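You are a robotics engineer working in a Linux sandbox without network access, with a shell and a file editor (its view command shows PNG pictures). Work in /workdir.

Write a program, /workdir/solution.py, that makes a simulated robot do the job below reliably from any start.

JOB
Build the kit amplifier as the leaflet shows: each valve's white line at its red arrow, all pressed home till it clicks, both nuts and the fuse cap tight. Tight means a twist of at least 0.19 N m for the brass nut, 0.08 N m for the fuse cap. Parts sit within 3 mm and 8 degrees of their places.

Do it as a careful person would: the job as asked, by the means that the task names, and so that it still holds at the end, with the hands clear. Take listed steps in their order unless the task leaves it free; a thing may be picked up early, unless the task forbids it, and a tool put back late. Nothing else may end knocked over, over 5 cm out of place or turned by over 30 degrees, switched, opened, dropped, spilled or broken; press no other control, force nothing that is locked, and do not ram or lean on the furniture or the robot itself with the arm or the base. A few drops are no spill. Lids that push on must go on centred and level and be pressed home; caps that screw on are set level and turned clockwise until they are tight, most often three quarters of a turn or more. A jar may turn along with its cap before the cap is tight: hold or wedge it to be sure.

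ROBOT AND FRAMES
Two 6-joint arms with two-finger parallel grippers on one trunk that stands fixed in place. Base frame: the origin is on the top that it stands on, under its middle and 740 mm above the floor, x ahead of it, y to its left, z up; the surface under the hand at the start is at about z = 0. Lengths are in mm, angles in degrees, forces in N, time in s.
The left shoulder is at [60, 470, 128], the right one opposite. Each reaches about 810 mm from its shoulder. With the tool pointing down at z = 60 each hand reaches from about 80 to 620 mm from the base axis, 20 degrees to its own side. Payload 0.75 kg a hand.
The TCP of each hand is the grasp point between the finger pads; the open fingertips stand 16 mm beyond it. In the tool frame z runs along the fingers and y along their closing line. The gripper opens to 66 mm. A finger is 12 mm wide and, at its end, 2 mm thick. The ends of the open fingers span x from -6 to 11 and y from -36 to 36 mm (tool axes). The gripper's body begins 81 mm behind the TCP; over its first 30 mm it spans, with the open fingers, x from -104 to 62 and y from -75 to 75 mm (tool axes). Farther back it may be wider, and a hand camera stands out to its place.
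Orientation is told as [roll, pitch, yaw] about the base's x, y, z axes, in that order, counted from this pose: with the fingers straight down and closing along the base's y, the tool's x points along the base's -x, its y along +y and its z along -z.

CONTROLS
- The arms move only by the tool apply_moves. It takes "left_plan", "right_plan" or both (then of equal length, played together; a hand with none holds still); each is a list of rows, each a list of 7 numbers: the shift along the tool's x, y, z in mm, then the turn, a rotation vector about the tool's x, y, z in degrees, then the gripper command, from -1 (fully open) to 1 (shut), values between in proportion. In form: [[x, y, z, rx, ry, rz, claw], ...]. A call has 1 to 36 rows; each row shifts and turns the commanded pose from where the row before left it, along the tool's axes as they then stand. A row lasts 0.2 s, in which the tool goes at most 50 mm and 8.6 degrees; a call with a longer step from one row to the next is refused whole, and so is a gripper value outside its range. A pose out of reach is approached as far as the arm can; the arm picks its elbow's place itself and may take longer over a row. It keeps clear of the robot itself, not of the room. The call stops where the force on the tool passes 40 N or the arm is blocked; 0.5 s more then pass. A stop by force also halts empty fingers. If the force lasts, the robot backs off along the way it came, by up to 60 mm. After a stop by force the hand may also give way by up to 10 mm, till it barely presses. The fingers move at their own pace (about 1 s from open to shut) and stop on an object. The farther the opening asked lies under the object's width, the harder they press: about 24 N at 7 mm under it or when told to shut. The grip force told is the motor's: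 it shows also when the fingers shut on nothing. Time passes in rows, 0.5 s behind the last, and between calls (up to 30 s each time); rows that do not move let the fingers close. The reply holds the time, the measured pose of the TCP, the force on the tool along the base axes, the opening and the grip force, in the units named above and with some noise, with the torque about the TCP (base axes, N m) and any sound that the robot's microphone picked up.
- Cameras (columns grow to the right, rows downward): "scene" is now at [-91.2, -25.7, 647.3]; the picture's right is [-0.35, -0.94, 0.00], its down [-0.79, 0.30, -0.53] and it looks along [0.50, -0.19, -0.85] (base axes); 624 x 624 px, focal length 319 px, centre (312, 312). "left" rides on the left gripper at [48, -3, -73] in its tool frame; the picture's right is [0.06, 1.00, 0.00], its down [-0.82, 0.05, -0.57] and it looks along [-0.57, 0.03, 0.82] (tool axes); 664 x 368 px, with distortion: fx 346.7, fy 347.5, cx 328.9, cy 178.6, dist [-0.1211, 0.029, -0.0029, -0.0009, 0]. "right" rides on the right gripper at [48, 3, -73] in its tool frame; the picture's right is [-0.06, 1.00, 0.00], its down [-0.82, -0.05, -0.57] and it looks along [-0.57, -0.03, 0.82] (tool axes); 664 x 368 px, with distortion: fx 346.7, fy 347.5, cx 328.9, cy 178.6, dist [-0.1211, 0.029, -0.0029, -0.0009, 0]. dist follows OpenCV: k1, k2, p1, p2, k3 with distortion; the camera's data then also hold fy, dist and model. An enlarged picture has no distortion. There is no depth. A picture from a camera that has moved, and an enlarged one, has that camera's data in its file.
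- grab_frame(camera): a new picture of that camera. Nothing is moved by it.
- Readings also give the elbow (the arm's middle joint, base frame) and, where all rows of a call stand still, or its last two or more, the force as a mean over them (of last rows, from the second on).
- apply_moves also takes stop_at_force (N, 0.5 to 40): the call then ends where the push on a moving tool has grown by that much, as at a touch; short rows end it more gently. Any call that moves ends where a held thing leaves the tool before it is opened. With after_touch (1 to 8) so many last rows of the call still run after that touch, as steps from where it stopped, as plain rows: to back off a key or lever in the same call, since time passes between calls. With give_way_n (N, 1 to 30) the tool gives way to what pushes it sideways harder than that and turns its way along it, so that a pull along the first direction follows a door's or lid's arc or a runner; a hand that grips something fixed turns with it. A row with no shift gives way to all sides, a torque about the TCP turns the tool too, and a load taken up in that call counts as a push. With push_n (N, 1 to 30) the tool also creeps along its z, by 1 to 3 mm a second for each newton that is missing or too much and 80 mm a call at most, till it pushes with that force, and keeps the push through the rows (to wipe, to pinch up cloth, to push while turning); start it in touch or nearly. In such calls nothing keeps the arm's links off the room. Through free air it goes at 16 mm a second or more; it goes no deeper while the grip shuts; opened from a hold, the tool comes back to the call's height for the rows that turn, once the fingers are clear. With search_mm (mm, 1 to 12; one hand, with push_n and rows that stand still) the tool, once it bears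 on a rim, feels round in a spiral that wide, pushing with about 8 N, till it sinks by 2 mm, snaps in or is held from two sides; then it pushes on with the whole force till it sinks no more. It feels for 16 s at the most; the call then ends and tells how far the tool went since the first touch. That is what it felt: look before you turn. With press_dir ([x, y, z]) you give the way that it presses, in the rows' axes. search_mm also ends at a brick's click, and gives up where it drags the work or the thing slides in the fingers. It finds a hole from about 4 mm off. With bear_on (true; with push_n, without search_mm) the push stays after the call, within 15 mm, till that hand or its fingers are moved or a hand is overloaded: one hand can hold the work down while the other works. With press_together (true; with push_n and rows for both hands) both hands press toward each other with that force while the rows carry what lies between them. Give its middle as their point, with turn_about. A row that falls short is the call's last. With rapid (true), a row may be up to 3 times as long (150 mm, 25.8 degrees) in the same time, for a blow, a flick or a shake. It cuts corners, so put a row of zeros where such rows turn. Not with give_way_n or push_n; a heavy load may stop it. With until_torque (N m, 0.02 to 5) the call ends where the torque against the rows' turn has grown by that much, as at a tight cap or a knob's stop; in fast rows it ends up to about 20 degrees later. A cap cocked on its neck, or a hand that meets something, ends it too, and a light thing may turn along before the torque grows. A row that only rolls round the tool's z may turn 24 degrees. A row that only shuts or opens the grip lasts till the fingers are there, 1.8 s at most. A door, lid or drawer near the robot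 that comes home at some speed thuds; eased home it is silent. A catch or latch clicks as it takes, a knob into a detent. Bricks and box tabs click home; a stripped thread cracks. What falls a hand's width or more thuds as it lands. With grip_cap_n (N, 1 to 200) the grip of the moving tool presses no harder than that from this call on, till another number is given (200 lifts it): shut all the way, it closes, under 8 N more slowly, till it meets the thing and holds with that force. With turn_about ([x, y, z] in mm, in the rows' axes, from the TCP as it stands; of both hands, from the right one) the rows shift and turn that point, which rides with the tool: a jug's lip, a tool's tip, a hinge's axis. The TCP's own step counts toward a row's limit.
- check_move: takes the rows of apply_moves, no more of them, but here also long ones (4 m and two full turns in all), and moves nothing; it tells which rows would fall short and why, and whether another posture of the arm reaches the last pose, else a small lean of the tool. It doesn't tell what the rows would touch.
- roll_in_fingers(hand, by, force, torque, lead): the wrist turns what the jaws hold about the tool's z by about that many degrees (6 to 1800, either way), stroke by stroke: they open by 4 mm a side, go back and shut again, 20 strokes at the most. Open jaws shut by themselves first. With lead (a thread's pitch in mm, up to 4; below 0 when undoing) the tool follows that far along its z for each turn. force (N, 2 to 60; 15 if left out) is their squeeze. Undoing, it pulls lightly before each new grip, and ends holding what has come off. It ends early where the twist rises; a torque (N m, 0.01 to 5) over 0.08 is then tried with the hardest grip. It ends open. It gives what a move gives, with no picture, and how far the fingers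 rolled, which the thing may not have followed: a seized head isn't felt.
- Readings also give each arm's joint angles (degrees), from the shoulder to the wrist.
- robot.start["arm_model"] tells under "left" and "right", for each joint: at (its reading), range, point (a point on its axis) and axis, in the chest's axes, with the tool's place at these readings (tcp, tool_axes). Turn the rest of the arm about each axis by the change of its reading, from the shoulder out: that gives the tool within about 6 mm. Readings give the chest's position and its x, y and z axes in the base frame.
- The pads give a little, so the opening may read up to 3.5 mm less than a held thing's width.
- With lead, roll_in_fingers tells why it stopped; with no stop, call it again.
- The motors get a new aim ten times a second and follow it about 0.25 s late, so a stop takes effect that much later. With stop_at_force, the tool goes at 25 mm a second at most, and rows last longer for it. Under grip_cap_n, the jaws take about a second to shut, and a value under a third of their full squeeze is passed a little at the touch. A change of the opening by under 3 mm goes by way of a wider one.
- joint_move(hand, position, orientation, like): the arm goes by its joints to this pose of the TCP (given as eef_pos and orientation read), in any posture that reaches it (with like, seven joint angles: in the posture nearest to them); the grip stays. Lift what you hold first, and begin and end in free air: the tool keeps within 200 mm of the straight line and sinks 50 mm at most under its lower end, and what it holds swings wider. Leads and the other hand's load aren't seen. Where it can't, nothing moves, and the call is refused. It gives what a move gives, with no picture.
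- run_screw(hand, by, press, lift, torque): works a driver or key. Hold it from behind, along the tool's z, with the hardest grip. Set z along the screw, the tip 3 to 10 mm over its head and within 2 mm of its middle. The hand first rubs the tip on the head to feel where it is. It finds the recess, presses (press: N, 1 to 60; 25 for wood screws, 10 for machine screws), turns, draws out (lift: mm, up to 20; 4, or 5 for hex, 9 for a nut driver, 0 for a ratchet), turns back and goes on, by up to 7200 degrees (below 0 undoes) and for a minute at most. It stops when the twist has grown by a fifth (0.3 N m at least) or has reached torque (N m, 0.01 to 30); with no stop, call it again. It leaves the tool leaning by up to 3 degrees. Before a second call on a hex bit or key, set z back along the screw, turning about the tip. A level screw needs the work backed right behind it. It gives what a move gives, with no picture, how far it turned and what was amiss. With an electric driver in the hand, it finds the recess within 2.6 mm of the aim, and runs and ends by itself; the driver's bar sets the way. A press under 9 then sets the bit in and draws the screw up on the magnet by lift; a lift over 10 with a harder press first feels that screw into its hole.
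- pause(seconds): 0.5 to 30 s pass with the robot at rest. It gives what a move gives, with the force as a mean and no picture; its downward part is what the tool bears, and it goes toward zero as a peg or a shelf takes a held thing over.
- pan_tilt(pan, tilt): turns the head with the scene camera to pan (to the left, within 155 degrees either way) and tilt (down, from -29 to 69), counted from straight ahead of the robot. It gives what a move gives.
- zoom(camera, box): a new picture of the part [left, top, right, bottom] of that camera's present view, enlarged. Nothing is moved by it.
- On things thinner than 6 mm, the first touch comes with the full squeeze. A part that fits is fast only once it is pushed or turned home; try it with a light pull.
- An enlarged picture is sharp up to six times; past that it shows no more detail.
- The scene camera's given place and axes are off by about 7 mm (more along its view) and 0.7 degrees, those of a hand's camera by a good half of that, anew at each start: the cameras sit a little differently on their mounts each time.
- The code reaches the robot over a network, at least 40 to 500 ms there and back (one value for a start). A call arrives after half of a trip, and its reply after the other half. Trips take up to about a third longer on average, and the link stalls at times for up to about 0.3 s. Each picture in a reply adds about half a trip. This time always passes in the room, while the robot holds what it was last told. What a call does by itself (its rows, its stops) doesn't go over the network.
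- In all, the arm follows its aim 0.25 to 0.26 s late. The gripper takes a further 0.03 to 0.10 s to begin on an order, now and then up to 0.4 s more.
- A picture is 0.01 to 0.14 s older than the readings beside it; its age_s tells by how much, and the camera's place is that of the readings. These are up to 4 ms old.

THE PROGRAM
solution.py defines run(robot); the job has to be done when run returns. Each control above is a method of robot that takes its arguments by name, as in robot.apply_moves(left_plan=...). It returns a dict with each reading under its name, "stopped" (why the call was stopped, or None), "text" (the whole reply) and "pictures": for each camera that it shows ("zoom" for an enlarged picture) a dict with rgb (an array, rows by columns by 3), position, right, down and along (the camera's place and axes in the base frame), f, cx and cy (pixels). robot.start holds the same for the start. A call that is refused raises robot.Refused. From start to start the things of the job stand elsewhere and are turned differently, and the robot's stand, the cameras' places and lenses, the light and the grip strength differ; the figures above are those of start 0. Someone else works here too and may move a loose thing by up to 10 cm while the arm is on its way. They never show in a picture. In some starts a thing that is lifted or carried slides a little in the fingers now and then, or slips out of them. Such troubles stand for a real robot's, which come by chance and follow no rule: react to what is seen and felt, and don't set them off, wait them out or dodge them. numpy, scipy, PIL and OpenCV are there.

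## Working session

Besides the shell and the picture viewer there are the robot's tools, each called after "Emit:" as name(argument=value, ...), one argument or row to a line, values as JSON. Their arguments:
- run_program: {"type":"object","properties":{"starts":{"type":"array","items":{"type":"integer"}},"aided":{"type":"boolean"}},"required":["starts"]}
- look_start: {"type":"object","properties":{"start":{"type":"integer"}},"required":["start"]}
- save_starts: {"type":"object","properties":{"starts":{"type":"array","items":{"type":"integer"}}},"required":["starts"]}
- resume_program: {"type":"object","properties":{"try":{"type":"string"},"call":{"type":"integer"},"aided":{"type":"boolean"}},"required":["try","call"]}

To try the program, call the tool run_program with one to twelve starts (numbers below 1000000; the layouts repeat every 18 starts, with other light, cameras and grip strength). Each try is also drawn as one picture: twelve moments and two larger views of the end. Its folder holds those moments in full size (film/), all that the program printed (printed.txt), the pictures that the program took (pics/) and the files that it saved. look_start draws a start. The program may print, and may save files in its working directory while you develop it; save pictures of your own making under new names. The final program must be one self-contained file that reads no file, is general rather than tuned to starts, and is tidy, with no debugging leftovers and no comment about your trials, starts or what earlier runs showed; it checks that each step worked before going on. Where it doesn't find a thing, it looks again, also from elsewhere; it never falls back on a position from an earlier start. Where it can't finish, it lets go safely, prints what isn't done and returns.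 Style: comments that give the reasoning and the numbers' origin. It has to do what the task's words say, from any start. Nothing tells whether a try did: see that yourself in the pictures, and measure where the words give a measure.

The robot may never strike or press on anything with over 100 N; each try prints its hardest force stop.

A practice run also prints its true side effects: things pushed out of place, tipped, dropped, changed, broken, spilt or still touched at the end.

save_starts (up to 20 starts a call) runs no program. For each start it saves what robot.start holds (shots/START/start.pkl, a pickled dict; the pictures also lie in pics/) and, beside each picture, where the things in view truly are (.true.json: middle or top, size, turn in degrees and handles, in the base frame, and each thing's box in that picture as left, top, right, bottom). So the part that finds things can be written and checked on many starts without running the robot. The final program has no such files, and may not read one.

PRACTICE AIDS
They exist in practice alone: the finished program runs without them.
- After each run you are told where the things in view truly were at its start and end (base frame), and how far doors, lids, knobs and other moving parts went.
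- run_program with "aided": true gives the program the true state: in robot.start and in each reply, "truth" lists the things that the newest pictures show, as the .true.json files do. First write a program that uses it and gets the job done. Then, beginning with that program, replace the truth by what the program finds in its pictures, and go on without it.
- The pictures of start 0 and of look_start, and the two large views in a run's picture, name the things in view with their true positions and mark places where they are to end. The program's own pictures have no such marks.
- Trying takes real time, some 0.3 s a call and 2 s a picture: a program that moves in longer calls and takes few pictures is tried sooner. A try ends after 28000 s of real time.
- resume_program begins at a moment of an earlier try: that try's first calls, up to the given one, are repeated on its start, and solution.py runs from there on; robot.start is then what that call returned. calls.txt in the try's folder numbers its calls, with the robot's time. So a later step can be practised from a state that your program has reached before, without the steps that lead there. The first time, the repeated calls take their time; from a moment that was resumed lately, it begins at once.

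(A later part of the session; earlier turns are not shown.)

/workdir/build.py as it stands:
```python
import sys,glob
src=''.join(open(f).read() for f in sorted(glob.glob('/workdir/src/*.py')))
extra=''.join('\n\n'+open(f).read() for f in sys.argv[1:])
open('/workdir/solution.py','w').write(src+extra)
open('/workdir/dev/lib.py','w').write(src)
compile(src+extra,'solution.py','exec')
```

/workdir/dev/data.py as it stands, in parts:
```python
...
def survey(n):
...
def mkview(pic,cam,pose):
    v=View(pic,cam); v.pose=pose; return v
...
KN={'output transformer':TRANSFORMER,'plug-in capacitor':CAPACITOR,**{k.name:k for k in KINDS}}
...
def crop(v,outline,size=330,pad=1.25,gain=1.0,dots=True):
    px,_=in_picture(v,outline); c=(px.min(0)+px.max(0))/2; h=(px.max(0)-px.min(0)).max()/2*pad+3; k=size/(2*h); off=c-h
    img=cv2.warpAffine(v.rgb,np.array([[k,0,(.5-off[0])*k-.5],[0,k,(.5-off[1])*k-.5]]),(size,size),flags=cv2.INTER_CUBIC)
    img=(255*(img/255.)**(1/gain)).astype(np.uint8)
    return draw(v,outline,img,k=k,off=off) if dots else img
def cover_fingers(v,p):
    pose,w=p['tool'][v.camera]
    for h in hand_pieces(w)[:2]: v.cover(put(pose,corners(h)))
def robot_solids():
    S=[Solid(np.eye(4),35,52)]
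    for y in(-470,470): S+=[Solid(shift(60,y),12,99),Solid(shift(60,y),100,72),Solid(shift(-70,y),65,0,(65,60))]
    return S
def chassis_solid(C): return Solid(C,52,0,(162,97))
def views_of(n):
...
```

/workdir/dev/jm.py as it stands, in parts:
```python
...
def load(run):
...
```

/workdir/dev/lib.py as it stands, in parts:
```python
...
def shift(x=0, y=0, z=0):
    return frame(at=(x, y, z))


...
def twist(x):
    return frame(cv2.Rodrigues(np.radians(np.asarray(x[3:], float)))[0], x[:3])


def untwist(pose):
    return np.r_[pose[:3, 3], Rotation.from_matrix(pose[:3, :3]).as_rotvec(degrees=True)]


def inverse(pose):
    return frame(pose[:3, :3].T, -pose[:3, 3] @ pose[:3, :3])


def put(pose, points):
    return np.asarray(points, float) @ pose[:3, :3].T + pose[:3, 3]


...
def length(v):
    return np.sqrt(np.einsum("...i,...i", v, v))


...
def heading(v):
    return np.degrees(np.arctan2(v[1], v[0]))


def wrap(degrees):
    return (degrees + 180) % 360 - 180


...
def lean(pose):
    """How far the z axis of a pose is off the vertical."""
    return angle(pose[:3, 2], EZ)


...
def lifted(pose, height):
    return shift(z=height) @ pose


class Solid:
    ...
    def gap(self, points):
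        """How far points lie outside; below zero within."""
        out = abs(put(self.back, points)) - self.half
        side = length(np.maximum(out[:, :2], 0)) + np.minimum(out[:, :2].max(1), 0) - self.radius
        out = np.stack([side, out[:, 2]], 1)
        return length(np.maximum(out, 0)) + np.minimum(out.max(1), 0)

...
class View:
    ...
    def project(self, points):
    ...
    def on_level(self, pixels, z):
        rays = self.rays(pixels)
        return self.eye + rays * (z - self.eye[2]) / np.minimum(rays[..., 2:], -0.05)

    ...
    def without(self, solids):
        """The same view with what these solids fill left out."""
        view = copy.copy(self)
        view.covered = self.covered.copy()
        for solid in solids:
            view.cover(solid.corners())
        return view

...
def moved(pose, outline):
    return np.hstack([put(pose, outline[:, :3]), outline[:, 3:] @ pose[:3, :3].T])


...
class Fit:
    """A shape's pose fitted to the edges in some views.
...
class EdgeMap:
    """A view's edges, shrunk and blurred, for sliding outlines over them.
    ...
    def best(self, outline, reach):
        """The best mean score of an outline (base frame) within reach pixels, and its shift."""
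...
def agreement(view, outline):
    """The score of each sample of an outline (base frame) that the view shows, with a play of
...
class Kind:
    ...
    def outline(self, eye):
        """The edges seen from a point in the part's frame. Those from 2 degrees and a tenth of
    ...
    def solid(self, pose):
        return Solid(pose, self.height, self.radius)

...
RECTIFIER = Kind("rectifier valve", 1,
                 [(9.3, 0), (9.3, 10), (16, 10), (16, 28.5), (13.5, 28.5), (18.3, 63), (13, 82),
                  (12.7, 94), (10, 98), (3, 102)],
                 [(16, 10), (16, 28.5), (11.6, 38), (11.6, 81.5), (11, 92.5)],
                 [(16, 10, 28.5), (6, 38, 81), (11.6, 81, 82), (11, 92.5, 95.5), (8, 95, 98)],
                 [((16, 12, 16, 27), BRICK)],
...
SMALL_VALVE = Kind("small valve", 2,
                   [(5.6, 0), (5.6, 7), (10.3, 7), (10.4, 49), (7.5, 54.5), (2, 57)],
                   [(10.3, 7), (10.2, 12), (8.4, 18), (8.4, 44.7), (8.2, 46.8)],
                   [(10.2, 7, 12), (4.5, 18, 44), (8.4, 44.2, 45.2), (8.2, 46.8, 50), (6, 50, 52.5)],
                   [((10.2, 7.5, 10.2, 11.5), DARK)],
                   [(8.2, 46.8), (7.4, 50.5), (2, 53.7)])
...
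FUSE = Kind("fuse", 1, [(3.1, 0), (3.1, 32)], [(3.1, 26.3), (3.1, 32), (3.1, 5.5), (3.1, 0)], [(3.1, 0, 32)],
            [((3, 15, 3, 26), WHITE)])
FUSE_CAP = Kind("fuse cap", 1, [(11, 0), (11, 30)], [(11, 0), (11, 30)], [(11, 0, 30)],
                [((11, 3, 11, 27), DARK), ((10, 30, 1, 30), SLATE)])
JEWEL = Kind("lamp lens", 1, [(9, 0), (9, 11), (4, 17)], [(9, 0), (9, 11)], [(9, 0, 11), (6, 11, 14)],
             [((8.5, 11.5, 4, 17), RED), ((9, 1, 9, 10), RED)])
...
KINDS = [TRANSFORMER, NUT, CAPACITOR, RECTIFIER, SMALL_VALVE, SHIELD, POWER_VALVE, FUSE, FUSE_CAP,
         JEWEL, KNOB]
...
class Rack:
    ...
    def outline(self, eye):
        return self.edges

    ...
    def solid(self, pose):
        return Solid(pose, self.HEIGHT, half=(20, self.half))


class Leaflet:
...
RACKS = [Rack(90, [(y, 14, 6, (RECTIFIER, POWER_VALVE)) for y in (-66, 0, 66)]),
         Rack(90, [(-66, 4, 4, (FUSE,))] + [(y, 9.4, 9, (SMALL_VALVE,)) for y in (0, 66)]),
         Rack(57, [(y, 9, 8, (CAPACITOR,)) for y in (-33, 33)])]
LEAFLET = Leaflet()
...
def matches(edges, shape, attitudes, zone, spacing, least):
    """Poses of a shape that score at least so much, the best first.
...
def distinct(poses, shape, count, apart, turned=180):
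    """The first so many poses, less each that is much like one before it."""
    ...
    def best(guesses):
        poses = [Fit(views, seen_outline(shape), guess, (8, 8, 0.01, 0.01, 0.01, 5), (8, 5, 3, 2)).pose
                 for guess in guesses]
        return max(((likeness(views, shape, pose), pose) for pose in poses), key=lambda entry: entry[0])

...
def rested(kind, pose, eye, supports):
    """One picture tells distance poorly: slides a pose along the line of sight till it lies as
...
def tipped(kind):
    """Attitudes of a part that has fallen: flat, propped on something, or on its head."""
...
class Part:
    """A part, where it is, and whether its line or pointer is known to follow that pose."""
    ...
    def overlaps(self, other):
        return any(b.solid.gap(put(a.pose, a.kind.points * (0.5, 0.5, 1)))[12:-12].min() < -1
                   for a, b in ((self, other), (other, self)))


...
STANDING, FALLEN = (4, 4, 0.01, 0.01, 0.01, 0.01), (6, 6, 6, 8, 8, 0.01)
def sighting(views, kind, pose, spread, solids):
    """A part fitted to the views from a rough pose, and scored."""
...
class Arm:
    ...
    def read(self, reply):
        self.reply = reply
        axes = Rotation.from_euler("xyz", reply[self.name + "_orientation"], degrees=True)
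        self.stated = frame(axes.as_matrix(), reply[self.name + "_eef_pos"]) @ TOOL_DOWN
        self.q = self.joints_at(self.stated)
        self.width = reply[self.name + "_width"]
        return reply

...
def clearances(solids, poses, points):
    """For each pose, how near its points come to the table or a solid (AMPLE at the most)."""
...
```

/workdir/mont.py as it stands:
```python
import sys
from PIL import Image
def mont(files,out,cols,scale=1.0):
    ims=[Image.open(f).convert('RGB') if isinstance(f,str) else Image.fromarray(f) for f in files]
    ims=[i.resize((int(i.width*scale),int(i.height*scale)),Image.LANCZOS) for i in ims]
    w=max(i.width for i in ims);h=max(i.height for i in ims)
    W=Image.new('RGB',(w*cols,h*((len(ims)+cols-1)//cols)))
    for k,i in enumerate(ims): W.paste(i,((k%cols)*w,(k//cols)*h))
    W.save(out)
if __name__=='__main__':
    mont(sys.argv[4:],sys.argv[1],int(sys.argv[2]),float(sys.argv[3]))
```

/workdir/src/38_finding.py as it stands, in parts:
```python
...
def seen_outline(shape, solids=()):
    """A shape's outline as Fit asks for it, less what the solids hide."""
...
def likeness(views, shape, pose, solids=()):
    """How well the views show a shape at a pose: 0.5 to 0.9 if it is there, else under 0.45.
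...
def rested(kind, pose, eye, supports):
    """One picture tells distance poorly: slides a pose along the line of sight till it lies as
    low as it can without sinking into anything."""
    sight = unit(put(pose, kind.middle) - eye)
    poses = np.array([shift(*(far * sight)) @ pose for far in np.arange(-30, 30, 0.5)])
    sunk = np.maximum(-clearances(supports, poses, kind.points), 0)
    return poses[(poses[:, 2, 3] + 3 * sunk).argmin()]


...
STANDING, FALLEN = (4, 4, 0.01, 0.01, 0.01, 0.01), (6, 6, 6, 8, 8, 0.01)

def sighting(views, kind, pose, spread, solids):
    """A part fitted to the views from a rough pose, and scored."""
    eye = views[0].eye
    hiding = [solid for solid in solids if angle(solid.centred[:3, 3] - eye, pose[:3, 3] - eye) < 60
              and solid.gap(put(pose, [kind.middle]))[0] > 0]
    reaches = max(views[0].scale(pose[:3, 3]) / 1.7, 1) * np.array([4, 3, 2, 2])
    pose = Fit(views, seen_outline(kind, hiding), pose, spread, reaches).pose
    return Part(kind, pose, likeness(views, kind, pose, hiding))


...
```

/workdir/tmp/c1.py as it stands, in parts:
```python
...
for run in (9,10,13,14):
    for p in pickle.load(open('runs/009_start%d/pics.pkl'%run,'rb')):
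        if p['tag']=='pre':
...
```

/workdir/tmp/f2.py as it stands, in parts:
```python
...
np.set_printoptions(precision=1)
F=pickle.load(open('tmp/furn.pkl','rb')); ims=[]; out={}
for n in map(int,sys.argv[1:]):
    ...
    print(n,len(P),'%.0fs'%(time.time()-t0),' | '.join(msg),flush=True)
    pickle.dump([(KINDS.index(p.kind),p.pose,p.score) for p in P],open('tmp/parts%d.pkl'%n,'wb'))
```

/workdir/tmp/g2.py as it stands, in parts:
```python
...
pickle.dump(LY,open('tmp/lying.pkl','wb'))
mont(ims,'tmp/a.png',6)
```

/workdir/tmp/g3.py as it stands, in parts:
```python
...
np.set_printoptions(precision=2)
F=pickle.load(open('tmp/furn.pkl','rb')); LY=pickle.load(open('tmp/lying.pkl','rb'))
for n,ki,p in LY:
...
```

```bash
cd /workdir; cat > tmp/g4.py <<'E'
import sys; sys.path[:0]=['dev','tmp']
from data import *
np.set_printoptions(precision=2)
F=pickle.load(open('tmp/furn.pkl','rb')); LY=pickle.load(open('tmp/lying.pkl','rb')); ims=[]
for n,k in [(18,SMALL_VALVE),(20,RECTIFIER),(33,RECTIFIER),(29,FUSE_CAP)]:
    S,v,ov=views_of(n); C=S['chassis']
    P=[Part(KINDS[k_],p,s) for k_,p,s in pickle.load(open('tmp/parts%d.pkl'%n,'rb'))]
    racks=list(zip(RACKS,F[n]['R'])); sup=[k_.solid(p) for k_,p in racks]+[chassis_solid(C)]+[LEAFLET.solid(p) for p in F[n]['L']]+robot_solids()
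    so=sup+[p.solid for p in P if p.upright and p.score>.6]
    if k is FUSE_CAP: L=[p for p in P if p.kind is k]
    else:
        t=[p for m,ki,p in LY if m==n and KINDS[ki] is k][0]; c=put(t,k.middle)
        e=EdgeMap(v.without(so[3:]),1.5*1.75)
        M=distinct(matches(e,k,tipped(k),(-60,640,-680,500),90,0.05),k,40,6,8)
        L=[sighting([v],k,m,FALLEN,so) for m in M if length(put(m,k.middle)-c)<30][:5]
    for p in L:
        r=rested(k,p.pose,v.eye,sup); q=Part(k,r)
        print(n,k.name,'%.2f'%p.score,p.centre,lean(p.pose),q.centre,'clear',clearances(sup,[p.pose,r],k.points),[o.kind.name for o in P if o.overlaps(q)])
        o2=moved(p.pose,k.outline(put(inverse(p.pose),v.eye)))
        ims+=[crop(v,o2,250,1.5,1.2)]
ims+=[crop(v,o2,250,1.5,1.2,False)]
mont(ims,'tmp/a.png',6)
E
python3 tmp/g4.py
```

```text
18 small valve 0.56 [ 362.38 -517.55   18.03] 62.476186807798285 [ 362.38 -517.55   18.03] clear [0.06 0.06] []
18 small valve 0.35 [ 379.79 -523.66   17.02] 61.486887883562694 [ 384.23 -528.63   10.97] clear [-7.83 -7.4 ] []
18 small valve 0.35 [ 374.76 -527.2     8.87] 90.21962997514703 [ 378.88 -531.9     3.1 ] clear [-7.52 -7.41] []
18 small valve 0.34 [ 371.28 -520.73   17.24] 64.37922604864791 [ 375.91 -525.97   10.81] clear [-7.95 -6.82] []
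18 small valve 0.25 [ 380.47 -522.59   16.73] 64.69673579654832 [ 384.92 -527.55   10.67] clear [-7.88 -6.99] []
20 rectifier valve 0.50 [ 331.57 -287.43   17.93] 89.63848682655123 [ 336.78 -290.99   10.17] clear [-7.47 -7.44] []
20 rectifier valve 0.07 [ 314.98 -278.2    29.65] 64.82986005434866 [ 306.76 -272.54   42.16] clear [-6.09 -0.89] []
20 rectifier valve -0.01 [ 317.36 -279.67   30.21] 64.30442714329297 [ 315.56 -278.43   32.94] clear [-4.87 -2.85] []
20 rectifier valve -0.12 [ 311.82 -280.18   17.82] 90.176849107381 [ 313.33 -281.24   15.45] clear [-7.78 -5.42] []
20 rectifier valve -0.09 [ 318.12 -282.31   15.77] 91.29050251820175 [ 321.68 -284.78   10.28] clear [-6.08 -7.38] []
33 rectifier valve 0.34 [ 477.92 -303.62   17.42] 91.85804923240991 [ 477.61 -303.45   17.77] clear [-0.34  0.02] []
33 rectifier valve 0.10 [ 502.2  -301.16   16.39] 90.76922280785023 [ 500.92 -300.52   17.79] clear [-1.18  0.22] []
33 rectifier valve 0.26 [ 486.26 -306.99   15.92] 90.24450583094078 [ 484.69 -306.16   17.67] clear [-1.56  0.2 ] []
33 rectifier valve 0.24 [ 464.07 -297.54   29.75] 64.95788027555164 [ 464.69 -297.87   29.04] clear [-1.65 -1.02] []
33 rectifier valve -0.08 [ 485.26 -303.05   14.27] 90.22352966464068 [ 482.43 -301.58   17.45] clear [-3.2  -0.03] []
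29 fuse cap 0.51 [ 266.03 -342.14   15.41] 178.91751949398696 [ 266.03 -342.14   15.41] clear [0.21 0.21] ['fuse cap']
```

View /workdir/tmp/a.png

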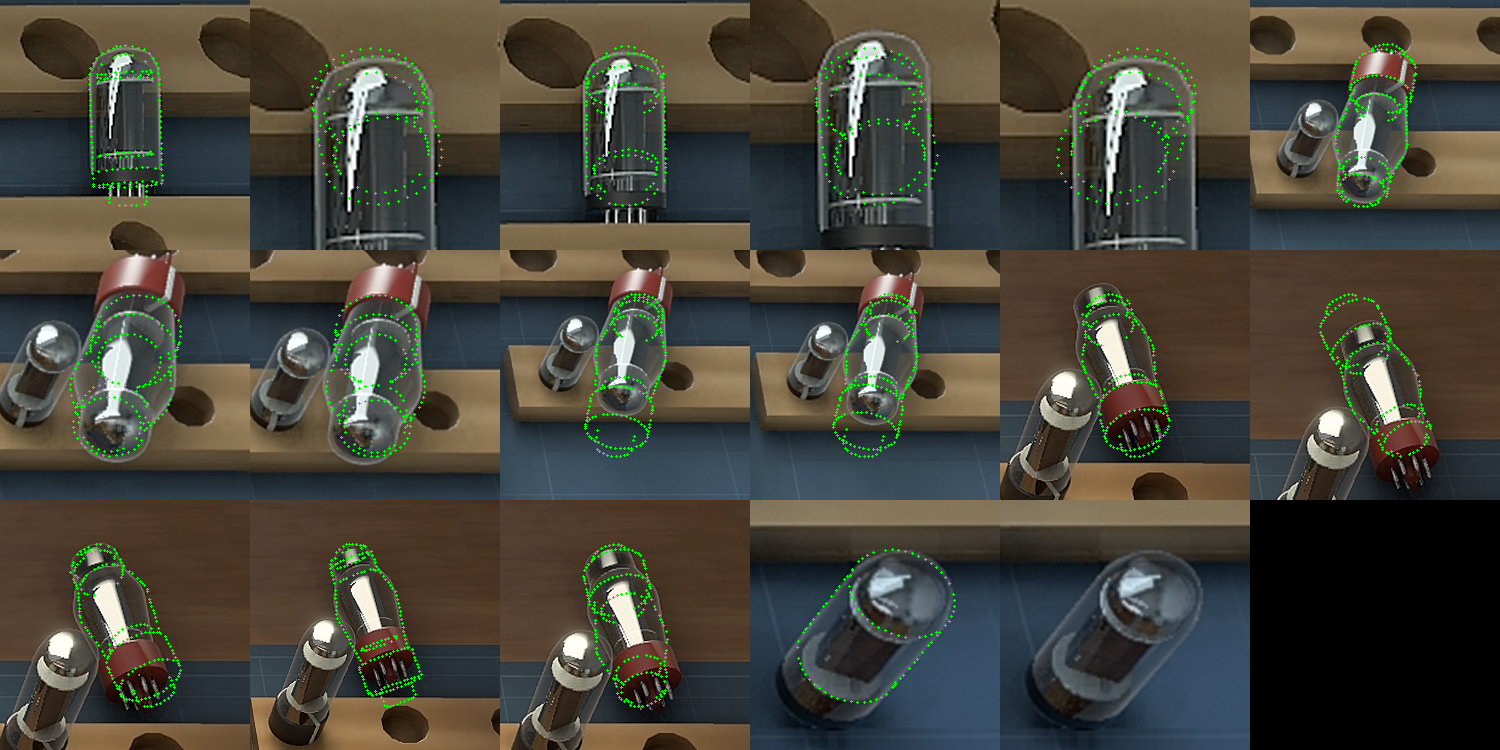

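```bash
cd /workdir; python3 - <<'E'
s=open('src/38_finding.py').read()
s=s.replace("return poses[(poses[:, 2, 3] + 3 * sunk).argmin()]","return poses[(poses[:, 2, 3] + 3 * sunk + 100 * (sunk > 4)).argmin()]")
a=s.index('def sighting'); 
s=s[:a]+'''def in_the_way(solids, view, kind, pose):
    """The solids that may hide some of a part."""
    middle = put(pose, kind.middle)
    return [solid for solid in solids if solid.gap([middle])[0] > 0
            and (solid.low < np.maximum(middle + kind.height, view.eye)).all()
            and (solid.high > np.minimum(middle - kind.height, view.eye)).all()]


def sighting(views, kind, pose, spread, solids):
    """A part fitted to the views from a rough pose, and scored."""
    hiding = in_the_way(solids, views[0], kind, pose)
    reaches = max(views[0].scale(pose[:3, 3]) / 1.7, 1) * np.array([4, 3, 2, 2])
    pose = Fit(views, seen_outline(kind, hiding), pose, spread, reaches).pose
    return Part(kind, pose, likeness(views, kind, pose, hiding))


def shaken(views, part, solids):
    """The best fit round about a fallen part's: its many like edges can hold a fit awry."""
    kind = part.kind
    for _ in range(2):
        about = part.pose @ shift(*kind.middle)
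        shakes = np.vstack([np.diag([0, 0, 4, 6, 8, 0])[2:5] * sign for sign in (-1, 1)])
        part = max([part] + [sighting(views, kind, about @ twist(x) @ shift(*-kind.middle), FALLEN,
                                      solids) for x in shakes], key=lambda part: part.score)
    return part


def find_parts(views, wanted, zone, supports, racks, known, level=0.0):
    """The parts that views show in a zone at a level, no more of a kind than wanted says.

    supports are the solids of the furniture, racks the racks with their poses, and known the
    parts that are accounted for. What stands clearly is taken first; the kinds that are still
    missing then are sought in every attitude, among the edges that nothing explains.
    """
    def standing(kind):
        poses = matches(edges, kind, [shift(z=level)], zone, spacing, 0.12)
        holes = [pose @ shift(0, y, z) for rack, pose in racks
                 for y, _, z, kinds in rack.holes if kind in kinds]
        parts = [sighting(views, kind, pose, STANDING, solids())
                 for pose in distinct(poses, kind, 10, 3)]
        return [part for part in parts if clearances(supports, [part.pose], kind.points) > -6] + [
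            sighting(views, kind, pose, STANDING, solids()) for pose in holes
            if zone[0] < pose[0, 3] < zone[1] and zone[2] < pose[1, 3] < zone[3]]

    def fallen(kind):
        poses = matches(edges, kind, [lifted(pose, level) for pose in tipped(kind)], zone,
                        2 * spacing, 0.05)
        parts = [sighting(views, kind, pose, FALLEN, solids()) for pose in distinct(poses, kind, 50, 6, 8)]
        for part in sorted(parts, key=lambda part: -part.score)[:5]:
            part = shaken(views, part, solids())
            if len(views) == 1:
                part.pose = rested(kind, part.pose, view.eye, supports)
            if clearances(supports, [part.pose], kind.points) > -4:
                yield part

    def merit(part):
        """Squat parts seldom fall over, and their few edges fit in many places."""
        doubt = 0.35 if part.kind is FUSE else 0.25 if part.kind.height < 50 else 0
        return part.score - doubt * (not part.upright)

    def take(parts, least):
        for part in sorted(parts, key=merit, reverse=True):
            kind = part.kind
            if (merit(part) > least and kind in missing()
                    and not any(part.overlaps(other) for other in known + found)):
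                # Edges that a part just taken explains or hides no longer count for this one.
                hiding = in_the_way(solids(), view, kind, part.pose)
                part.score = min(part.score, likeness(views, kind, part.pose, hiding) + 0.1)
                if merit(part) > least:
                    found.append(part)

    def missing():
        return [kind for kind in wanted if sum(part.kind is kind for part in found) < wanted[kind]]

    def solids():
        return supports + [part.solid for part in known + found]

    view, found = views[0], []
    ground = view.on_level(view.centre, level)
    scale, spacing = view.scale(ground), min(length(ground - view.eye) / 14, 45)
    view = view.without([solid for solid in supports if solid.high[2] > level + 20])
    edges = EdgeMap(view, 1.1 * scale)
    take([part for kind in missing() for part in standing(kind)], 0.6)
    if missing():
        edges = EdgeMap(view.without([part.solid for part in known + found]), 1.5 * scale)
        take([part for kind in missing() for part in standing(kind)], 0.52)
        take([part for kind in missing() for part in (*standing(kind), *fallen(kind))], 0.42)
    return found
'''
open('src/38_finding.py','w').write(s)
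E
python3 build.py
(python3 tmp/f2.py 18 19 20 21 22 23 24 25 26 > tmp/o1 2>&1 &  python3 tmp/f2.py 27 28 29 30 31 32 33 34 35 > tmp/o2 2>&1; wait); cat tmp/o1 tmp/o2
```

```text
18 18 23s small valve e[ 0.9 -0.5  0.6] lean 59/63 0.56
19 18 25s rectifier valve e[-1.4 -0.9 -0.8] lean 89/87 0.59
20 18 42s fuse e[-0.5  0.5 -0. ] lean 0/0 0.59 | rectifier valve e[ 1.  -1.3 -0.8] lean 82/82 0.62 | small valve e[-0.7 -0.4 -0.7] lean 89/90 0.55
21 18 21s small valve e[ 0.9 -0.7  0.3] lean 91/90 0.58
22 18 21s pointer knob e[ 1.5  1.4 -0.6] lean 0/0 0.92 | rectifier valve e[-1.5 -0.3 -0.5] lean 89/87 0.54
23 18 37s small valve e[-0.3  1.5  1.4] lean 56/63 0.64 | small valve e[-0.7  0.4  1.8] lean 83/90 0.57 | power valve e[-0.  -0.1  0.3] lean 90/91 0.56
24 18 18s fuse e[-0.5  0.6 -0. ] lean 0/0 0.59 | small valve e[-0.5  1.8  1.4] lean 56/63 0.52
25 18 16s small valve e[ 0.2 -1.2 -1. ] lean 63/64 0.60
26 18 19s small valve e[-0.3  0.5 -0.5] lean 0/0 0.58 | fuse e[-0.2  0.3 -0. ] lean 0/0 0.54 | capacitor e[ 0.4  0.4 -0.2] lean 89/90 0.65
27 18 8s brass nut e[-0.3  0.2 -0.5] lean 0/0 0.56
28 18 6s 
29 18 25s small valve e[-0.   0.4 -0.5] lean 0/0 0.59 | small valve e[1.8 0.  0.1] lean 90/90 0.59 | FALSE fuse cap [348.7 414.   15. ] 0.49 lean 0 | MISS fuse cap [ 135. -575.   15.] 0
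30 18 47s power valve e[ 0.3 -1.2 -0.5] lean 0/0 0.58 | power valve e[-0.3 -0.6  0.1] lean 91/91 0.65 | rectifier valve e[ 0.7 -1.8 -0.6] lean 87/87 0.60
31 18 8s pointer knob e[ 1.9  1.3 -0.6] lean 0/0 0.91
32 18 8s 
33 18 37s fuse e[ 0.  -0.1  0. ] lean 0/0 0.60 | rectifier valve e[-1.2 -0.9 -0.5] lean 89/87 0.54 | small valve e[ 0.4 -0.7 -0.8] lean 90/90 0.54
34 18 8s 
35 18 8s power valve e[ 2.3 -0.6 -0.5] lean 0/0 0.66 | small valve e[-0.   0.   0.5] lean 0/0 0.59 | fuse e[ 0.3 -0.7  0. ] lean 0/0 0.59
```

```bash
cd /workdir
cat > tmp/g5.py <<'E'
import sys; sys.path[:0]=['dev','tmp']
from data import *
np.set_printoptions(precision=1)
F=pickle.load(open('tmp/furn.pkl','rb')); LY=pickle.load(open('tmp/lying.pkl','rb')); ims=[]
for n in sorted({l[0] for l in LY}):
    S=survey(n); C=S['chassis']
    P=[Part(KINDS[k_],p,s) for k_,p,s in pickle.load(open('tmp/parts%d.pkl'%n,'rb'))]
    racks=list(zip(RACKS,F[n]['R'])); sup=[k_.solid(p) for k_,p in racks]+[chassis_solid(C)]+[LEAFLET.solid(p) for p in F[n]['L']]+robot_solids()
    for p in P:
        if p.upright: continue
        V=[]
        for q in S['other']:
            if q['tag']=='lying' and length(np.array(q['note']['centre'])-p.centre)<15 and q['note']['name']!='fuse':
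                v=mkview(q['p'],q['cam'],q['pose']); cover_fingers(v,q); V.append(v); t=q['note']
        t0=time.time(); x,y,_=p.centre; k=p.kind; others=[o for o in P if o is not p]; so=sup+[o.solid for o in others]
        q0=sighting(V,k,p.pose,FALLEN,so); q1=shaken(V,q0,so); t1=time.time()
        R=find_parts(V,{k:1},(x-40,x+40,y-40,y+40),sup,racks,others)
        print(n,k.name,len(V),t['tilt'],t['centre'][2],'|',' | '.join('%.2f %s %.0f/%.0f'%(q.score,q.centre-(x,y,0),lean(q.pose),wrap(heading(q.pose[:,2])-heading(p.pose[:,2]))) for q in [q0,q1]+R),'%.1f %.1f'%(t1-t0,time.time()-t1),flush=True)
        for v in V: ims.append(crop(v,moved(q1.pose,k.outline(put(inverse(q1.pose),v.eye))),240,1.3,1.2))
mont(ims,'tmp/a.png',6)
E
python3 tmp/g5.py
```

```text
18 small valve 2 63 19.0 | 0.25 [-0.4 -0.6 19.5] 60/-1 | 0.55 [-3.1 -0.9 16. ] 71/-3 | 0.55 [-3.1 -0.9 15.9] 71/-3 0.3 4.1
19 rectifier valve 2 87 18.0 | 0.19 [-0.  -0.6 16.2] 91/1 | 0.56 [-3.4 -2.1 12.7] 86/1 | 0.54 [-3.4 -2.4 14. ] 89/2 0.6 5.1
20 rectifier valve 2 82 33.0 | 0.54 [-0.9  0.  32.6] 83/-1 | 0.57 [-1.6  0.3 32.6] 84/-1 | 0.54 [-1.8  1.9 30.2] 84/-1 0.4 4.8
20 small valve 2 90 11.0 | 0.45 [0.1 0.5 8.8] 89/-0 | 0.46 [0.1 0.8 7.5] 95/-1 | 0.48 [-0.3  0.6  8.9] 92/-1 0.4 4.4
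21 small valve 2 90 10.0 | 0.45 [-0.4 -0.  10.4] 94/1 | 0.54 [-1.3  0.2 10. ] 88/1 | 0.50 [-2.1  1.1  7.6] 90/1 0.4 3.4
22 rectifier valve 2 87 18.0 | 0.38 [ 0.5  0.3 17.4] 92/1 | 0.55 [ 3.8 -0.2 19.3] 89/1 | 0.59 [ 3.3  1.3 19.7] 84/1 0.4 3.3
23 small valve 2 63 19.0 | 0.45 [ 0.  -1.3 20.4] 57/-5 | 0.50 [-0.4 -1.5 18.9] 63/-4 | 0.53 [-0.1 -2.7 17.3] 58/-5 0.4 4.2
23 small valve 2 90 10.0 | 0.45 [ 0.3 -0.6 10.6] 88/1 | 0.49 [ 0.9 -0.6  9.5] 93/-1 | 0.51 [ 1.1 -1.8  9.4] 92/1 0.3 3.6
23 power valve 2 91 15.0 | 0.52 [-0.3 -0.4 16.2] 89/-1 | 0.53 [ 0.  -0.9 14.8] 93/-1 | 0.52 [ 0.4 -1.4 14.1] 90/0 0.6 5.0
24 small valve 2 63 19.0 | 0.32 [ 0.2 -0.7 20.6] 56/3 | 0.51 [ 0.7 -1.7 18.4] 64/-3 | 0.52 [ 0.7 -3.2 18.2] 59/-5 0.4 5.5
25 small valve 2 64 19.0 | 0.32 [ 0.   0.4 17.6] 62/-2 | 0.50 [-2.4 -0.3 15.6] 64/-1 | 0.53 [-3.3  0.8 16.3] 64/-0 0.5 6.9
26 capacitor 2 90 14.0 | 0.36 [-0.4  0.5 12.8] 90/1 | 0.36 [-0.4  0.6 12.8] 90/1 0.4 5.4
29 small valve 2 90 10.0 | 0.20 [-0.3  0.8 10.4] 92/-0 | 0.41 [-2.7 -0.2 10.6] 91/-2 | 0.51 [-4.6 -0.9 11.4] 86/-4 0.4 6.0
30 power valve 2 91 15.0 | 0.50 [-0.5 -0.1 14.1] 91/-0 | 0.50 [-0.5 -0.1 14.1] 91/-0 | 0.50 [-1.6 -0.1 16.3] 93/-0 0.6 5.6
30 rectifier valve 2 87 18.0 | 0.52 [-1.4  1.1 18. ] 87/1 | 0.52 [-1.4  1.1 18. ] 87/1 | 0.53 [-1.5  1.4 17.7] 87/-1 0.6 5.4
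33 rectifier valve 2 87 18.0 | 0.57 [ 0.  -0.1 16.3] 86/2 | 0.57 [ 0.  -0.1 16.3] 86/2 | 0.58 [-0.3 -0.1 15.5] 87/2 0.5 4.7
33 small valve 2 90 11.0 | 0.50 [-0.6  0.5 10.1] 88/0 | 0.51 [-0.9  0.5  9.4] 84/0 | 0.50 [-0.3 -1.2  8.8] 85/-1 0.4 4.8
```

View /workdir/tmp/a.png

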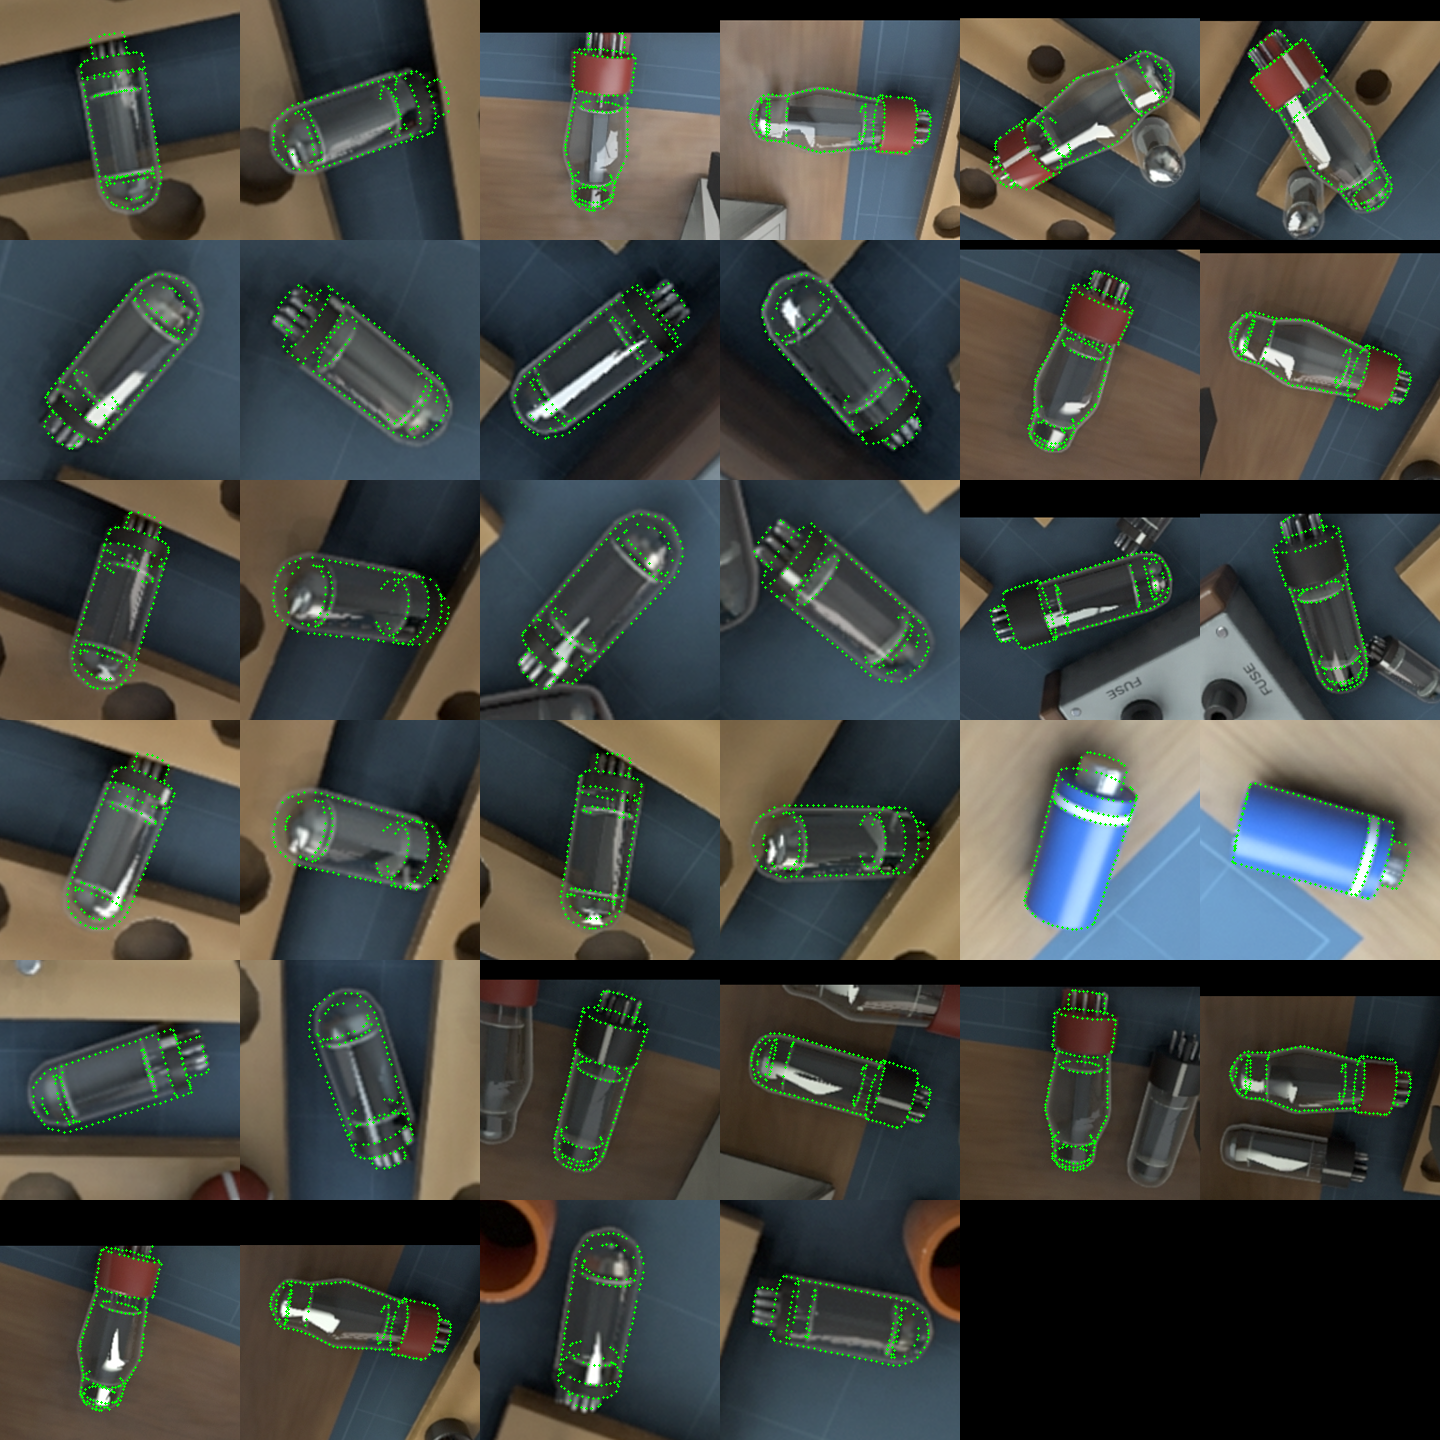

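```bash
cd /workdir; cat > tmp/g6.py <<'E'
import sys; sys.path[:0]=['dev','tmp']
from data import *
np.set_printoptions(precision=1)
KN['jewel']=JEWEL
ims=[]; seen=set(); col={}
for n in (9,10,13,14):
    for q in pickle.load(open('runs/009_start%d/pics.pkl'%n,'rb')):
        if q['tag'] not in('pre','held') or q['cam']=='scene': continue
        name,pose,H=q['note']; k=KN[name]; v=mkview(q['p'],q['cam'],q['pose']); cover_fingers(v,q)
        sp=STANDING if q['tag']=='pre' else (2,2,2,2,2,.01)
        e=EdgeMap(v,1.1*v.scale(pose[:3,3])); sc,d=e.best(moved(pose,k.outline(put(inverse(pose),v.eye))),8*v.scale(pose[:3,3]))
        c=put(pose,k.middle); p2=shift(*(v.on_level(v.project(c)+d,c[2])-c))@pose
        p=max([sighting([v],k,g,sp,[]) for g in (pose,p2)],key=lambda p:p.score); o=moved(p.pose,k.outline(put(inverse(p.pose),v.eye)))
        col.setdefault((k.name,q['tag']),[]).append('%.2f/%.2f'%(p.score,agreement(v,o).mean())+('' if H is None else str(np.round(untwist(inverse(pose)@p.pose)[:5]).astype(int)).replace('  ',' ')))
        if (name,q['tag']) not in seen: seen.add((name,q['tag'])); ims.append(crop(v,o,280,1.4,1.2))
for k,l in col.items(): print(k,' '.join(l))
mont(ims,'tmp/a.png',5)
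E
python3 tmp/g6.py
```

```text
('transformer', 'pre') 0.82/0.82 0.75/0.75 0.78/0.78 0.80/0.80 0.78/0.78 0.68/0.68 0.81/0.81 0.78/0.78 0.78/0.78 0.65/0.65 0.06/0.06
('transformer', 'held') 0.81/0.81[-1 1 1 0 0] 0.72/0.72[-2 -1 1 0 0] 0.74/0.74[4 2 1 0 1] 0.75/0.75[0 6 1 0 0] 0.67/0.67[-1 -2 0 1 -1] 0.74/0.74[0 1 1 1 0] 0.77/0.77[-2 0 2 0 1] 0.78/0.78[0 0 2 0 1] 0.79/0.79[-1 -1 2 0 0] 0.56/0.56[-3 0 1 1 2] 0.65/0.65[1 0 1 0 1]
('brass nut', 'pre') 0.84/0.84 0.74/0.74 0.79/0.79 0.77/0.77 0.82/0.82 0.83/0.83 0.76/0.76 -0.32/0.08 0.70/0.70 0.77/0.77 0.77/0.77
('brass nut', 'held') 0.78/0.78[1 3 3 0 0] 0.76/0.76[0 0 2 0 1] 0.76/0.76[-5 -1 2 -1 0] 0.74/0.75[-5 0 1 0 0] 0.82/0.82[1 1 3 0 0] 0.74/0.74[ 3 1 3 0 -1] 0.71/0.71[-5 0 3 0 0] 0.75/0.75[ 0 0 2 -1 0] 0.79/0.79[-3 0 1 0 0] 0.75/0.75[ 3 -1 3 0 0]
('capacitor', 'pre') 0.87/0.87 0.88/0.88 0.90/0.90 0.88/0.88 -0.36/0.04 0.86/0.86 0.91/0.91 0.91/0.91 0.89/0.89 0.91/0.91 0.89/0.89
('capacitor', 'held') 0.80/0.80[ 0 -2 -1 -1 -1] 0.76/0.76[ 2 4 -1 1 0] 0.86/0.86[ 0 4 -2 -1 1] 0.75/0.75[ 3 4 -1 1 -1] 0.12/0.21[ 1 -1 -1 -1 -1] 0.78/0.78[-1 0 1 1 0] 0.78/0.78[-1 1 2 -1 0] 0.81/0.81[ 0 0 1 -1 0] 0.81/0.81[ 2 0 1 0 -1] 0.84/0.84[ 0 1 -2 0 0] 0.80/0.80[ 1 -2 0 -1 0]
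('rectifier valve', 'pre') 0.67/0.67 0.74/0.74
('rectifier valve', 'held') 0.66/0.66[-1 1 1 1 0] 0.62/0.62[5 4 1 1 0]
('small valve', 'pre') 0.72/0.72 0.71/0.71 0.78/0.78 0.74/0.74 0.70/0.70 0.74/0.74
('small valve', 'held') 0.60/0.60[-1 1 3 2 0] 0.61/0.61[1 0 3 2 0] 0.62/0.62[-3 -1 3 1 0] 0.70/0.70[ 1 -2 0 0 1] 0.52/0.52[ 0 -1 2 0 1] 0.68/0.68[-2 0 3 1 0]
('valve shield', 'pre') 0.86/0.86 0.84/0.84 0.87/0.87 0.83/0.83 0.80/0.80
('valve shield', 'held') 0.76/0.76[-2 2 0 -1 0] 0.78/0.78[-1 -2 0 -1 -1] 0.81/0.81[ 2 -3 1 0 0] 0.74/0.74[0 1 0 1 0] 0.69/0.69[1 1 1 0 0]
('power valve', 'pre') 0.66/0.66 0.68/0.68 0.68/0.68 0.72/0.72 0.68/0.68 0.67/0.67
('power valve', 'held') 0.47/0.47[ 1 0 0 0 -2] 0.61/0.61[ 3 1 0 1 -1] 0.44/0.44[ 2 -3 0 0 -1] 0.65/0.65[-1 -1 0 0 1] 0.62/0.62[-2 -1 1 0 0] 0.60/0.60[ 1 -2 0 -2 0]
('fuse', 'pre') 0.48/0.48 0.50/0.50 0.51/0.51
('fuse', 'held') 0.34/0.34[ 1 1 0 3 -1] 0.62/0.62[-1 0 0 0 -1] 0.28/0.44[-1 -9 0 -1 0]
('pointer knob', 'pre') 0.94/0.94 0.92/0.92 0.94/0.94 0.90/0.90 0.84/0.84 0.93/0.93 0.87/0.87 0.87/0.87
('pointer knob', 'held') 0.71/0.73[-1 5 1 1 1] 0.78/0.78[1 0 1 0 3] 0.75/0.75[ 0 -3 2 -1 -1] 0.63/0.70[ 1 -2 1 -3 -1] 0.73/0.73[ 1 -2 2 -3 0] 0.83/0.83[ 1 -2 1 -3 -1] 0.76/0.78[ 0 -3 2 -3 -1] 0.33/0.41[ 1 -1 0 1 1]
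('fuse cap', 'pre') 0.73/0.73
('fuse cap', 'held') 0.81/0.81[-1 1 -3 -3 -2]
```

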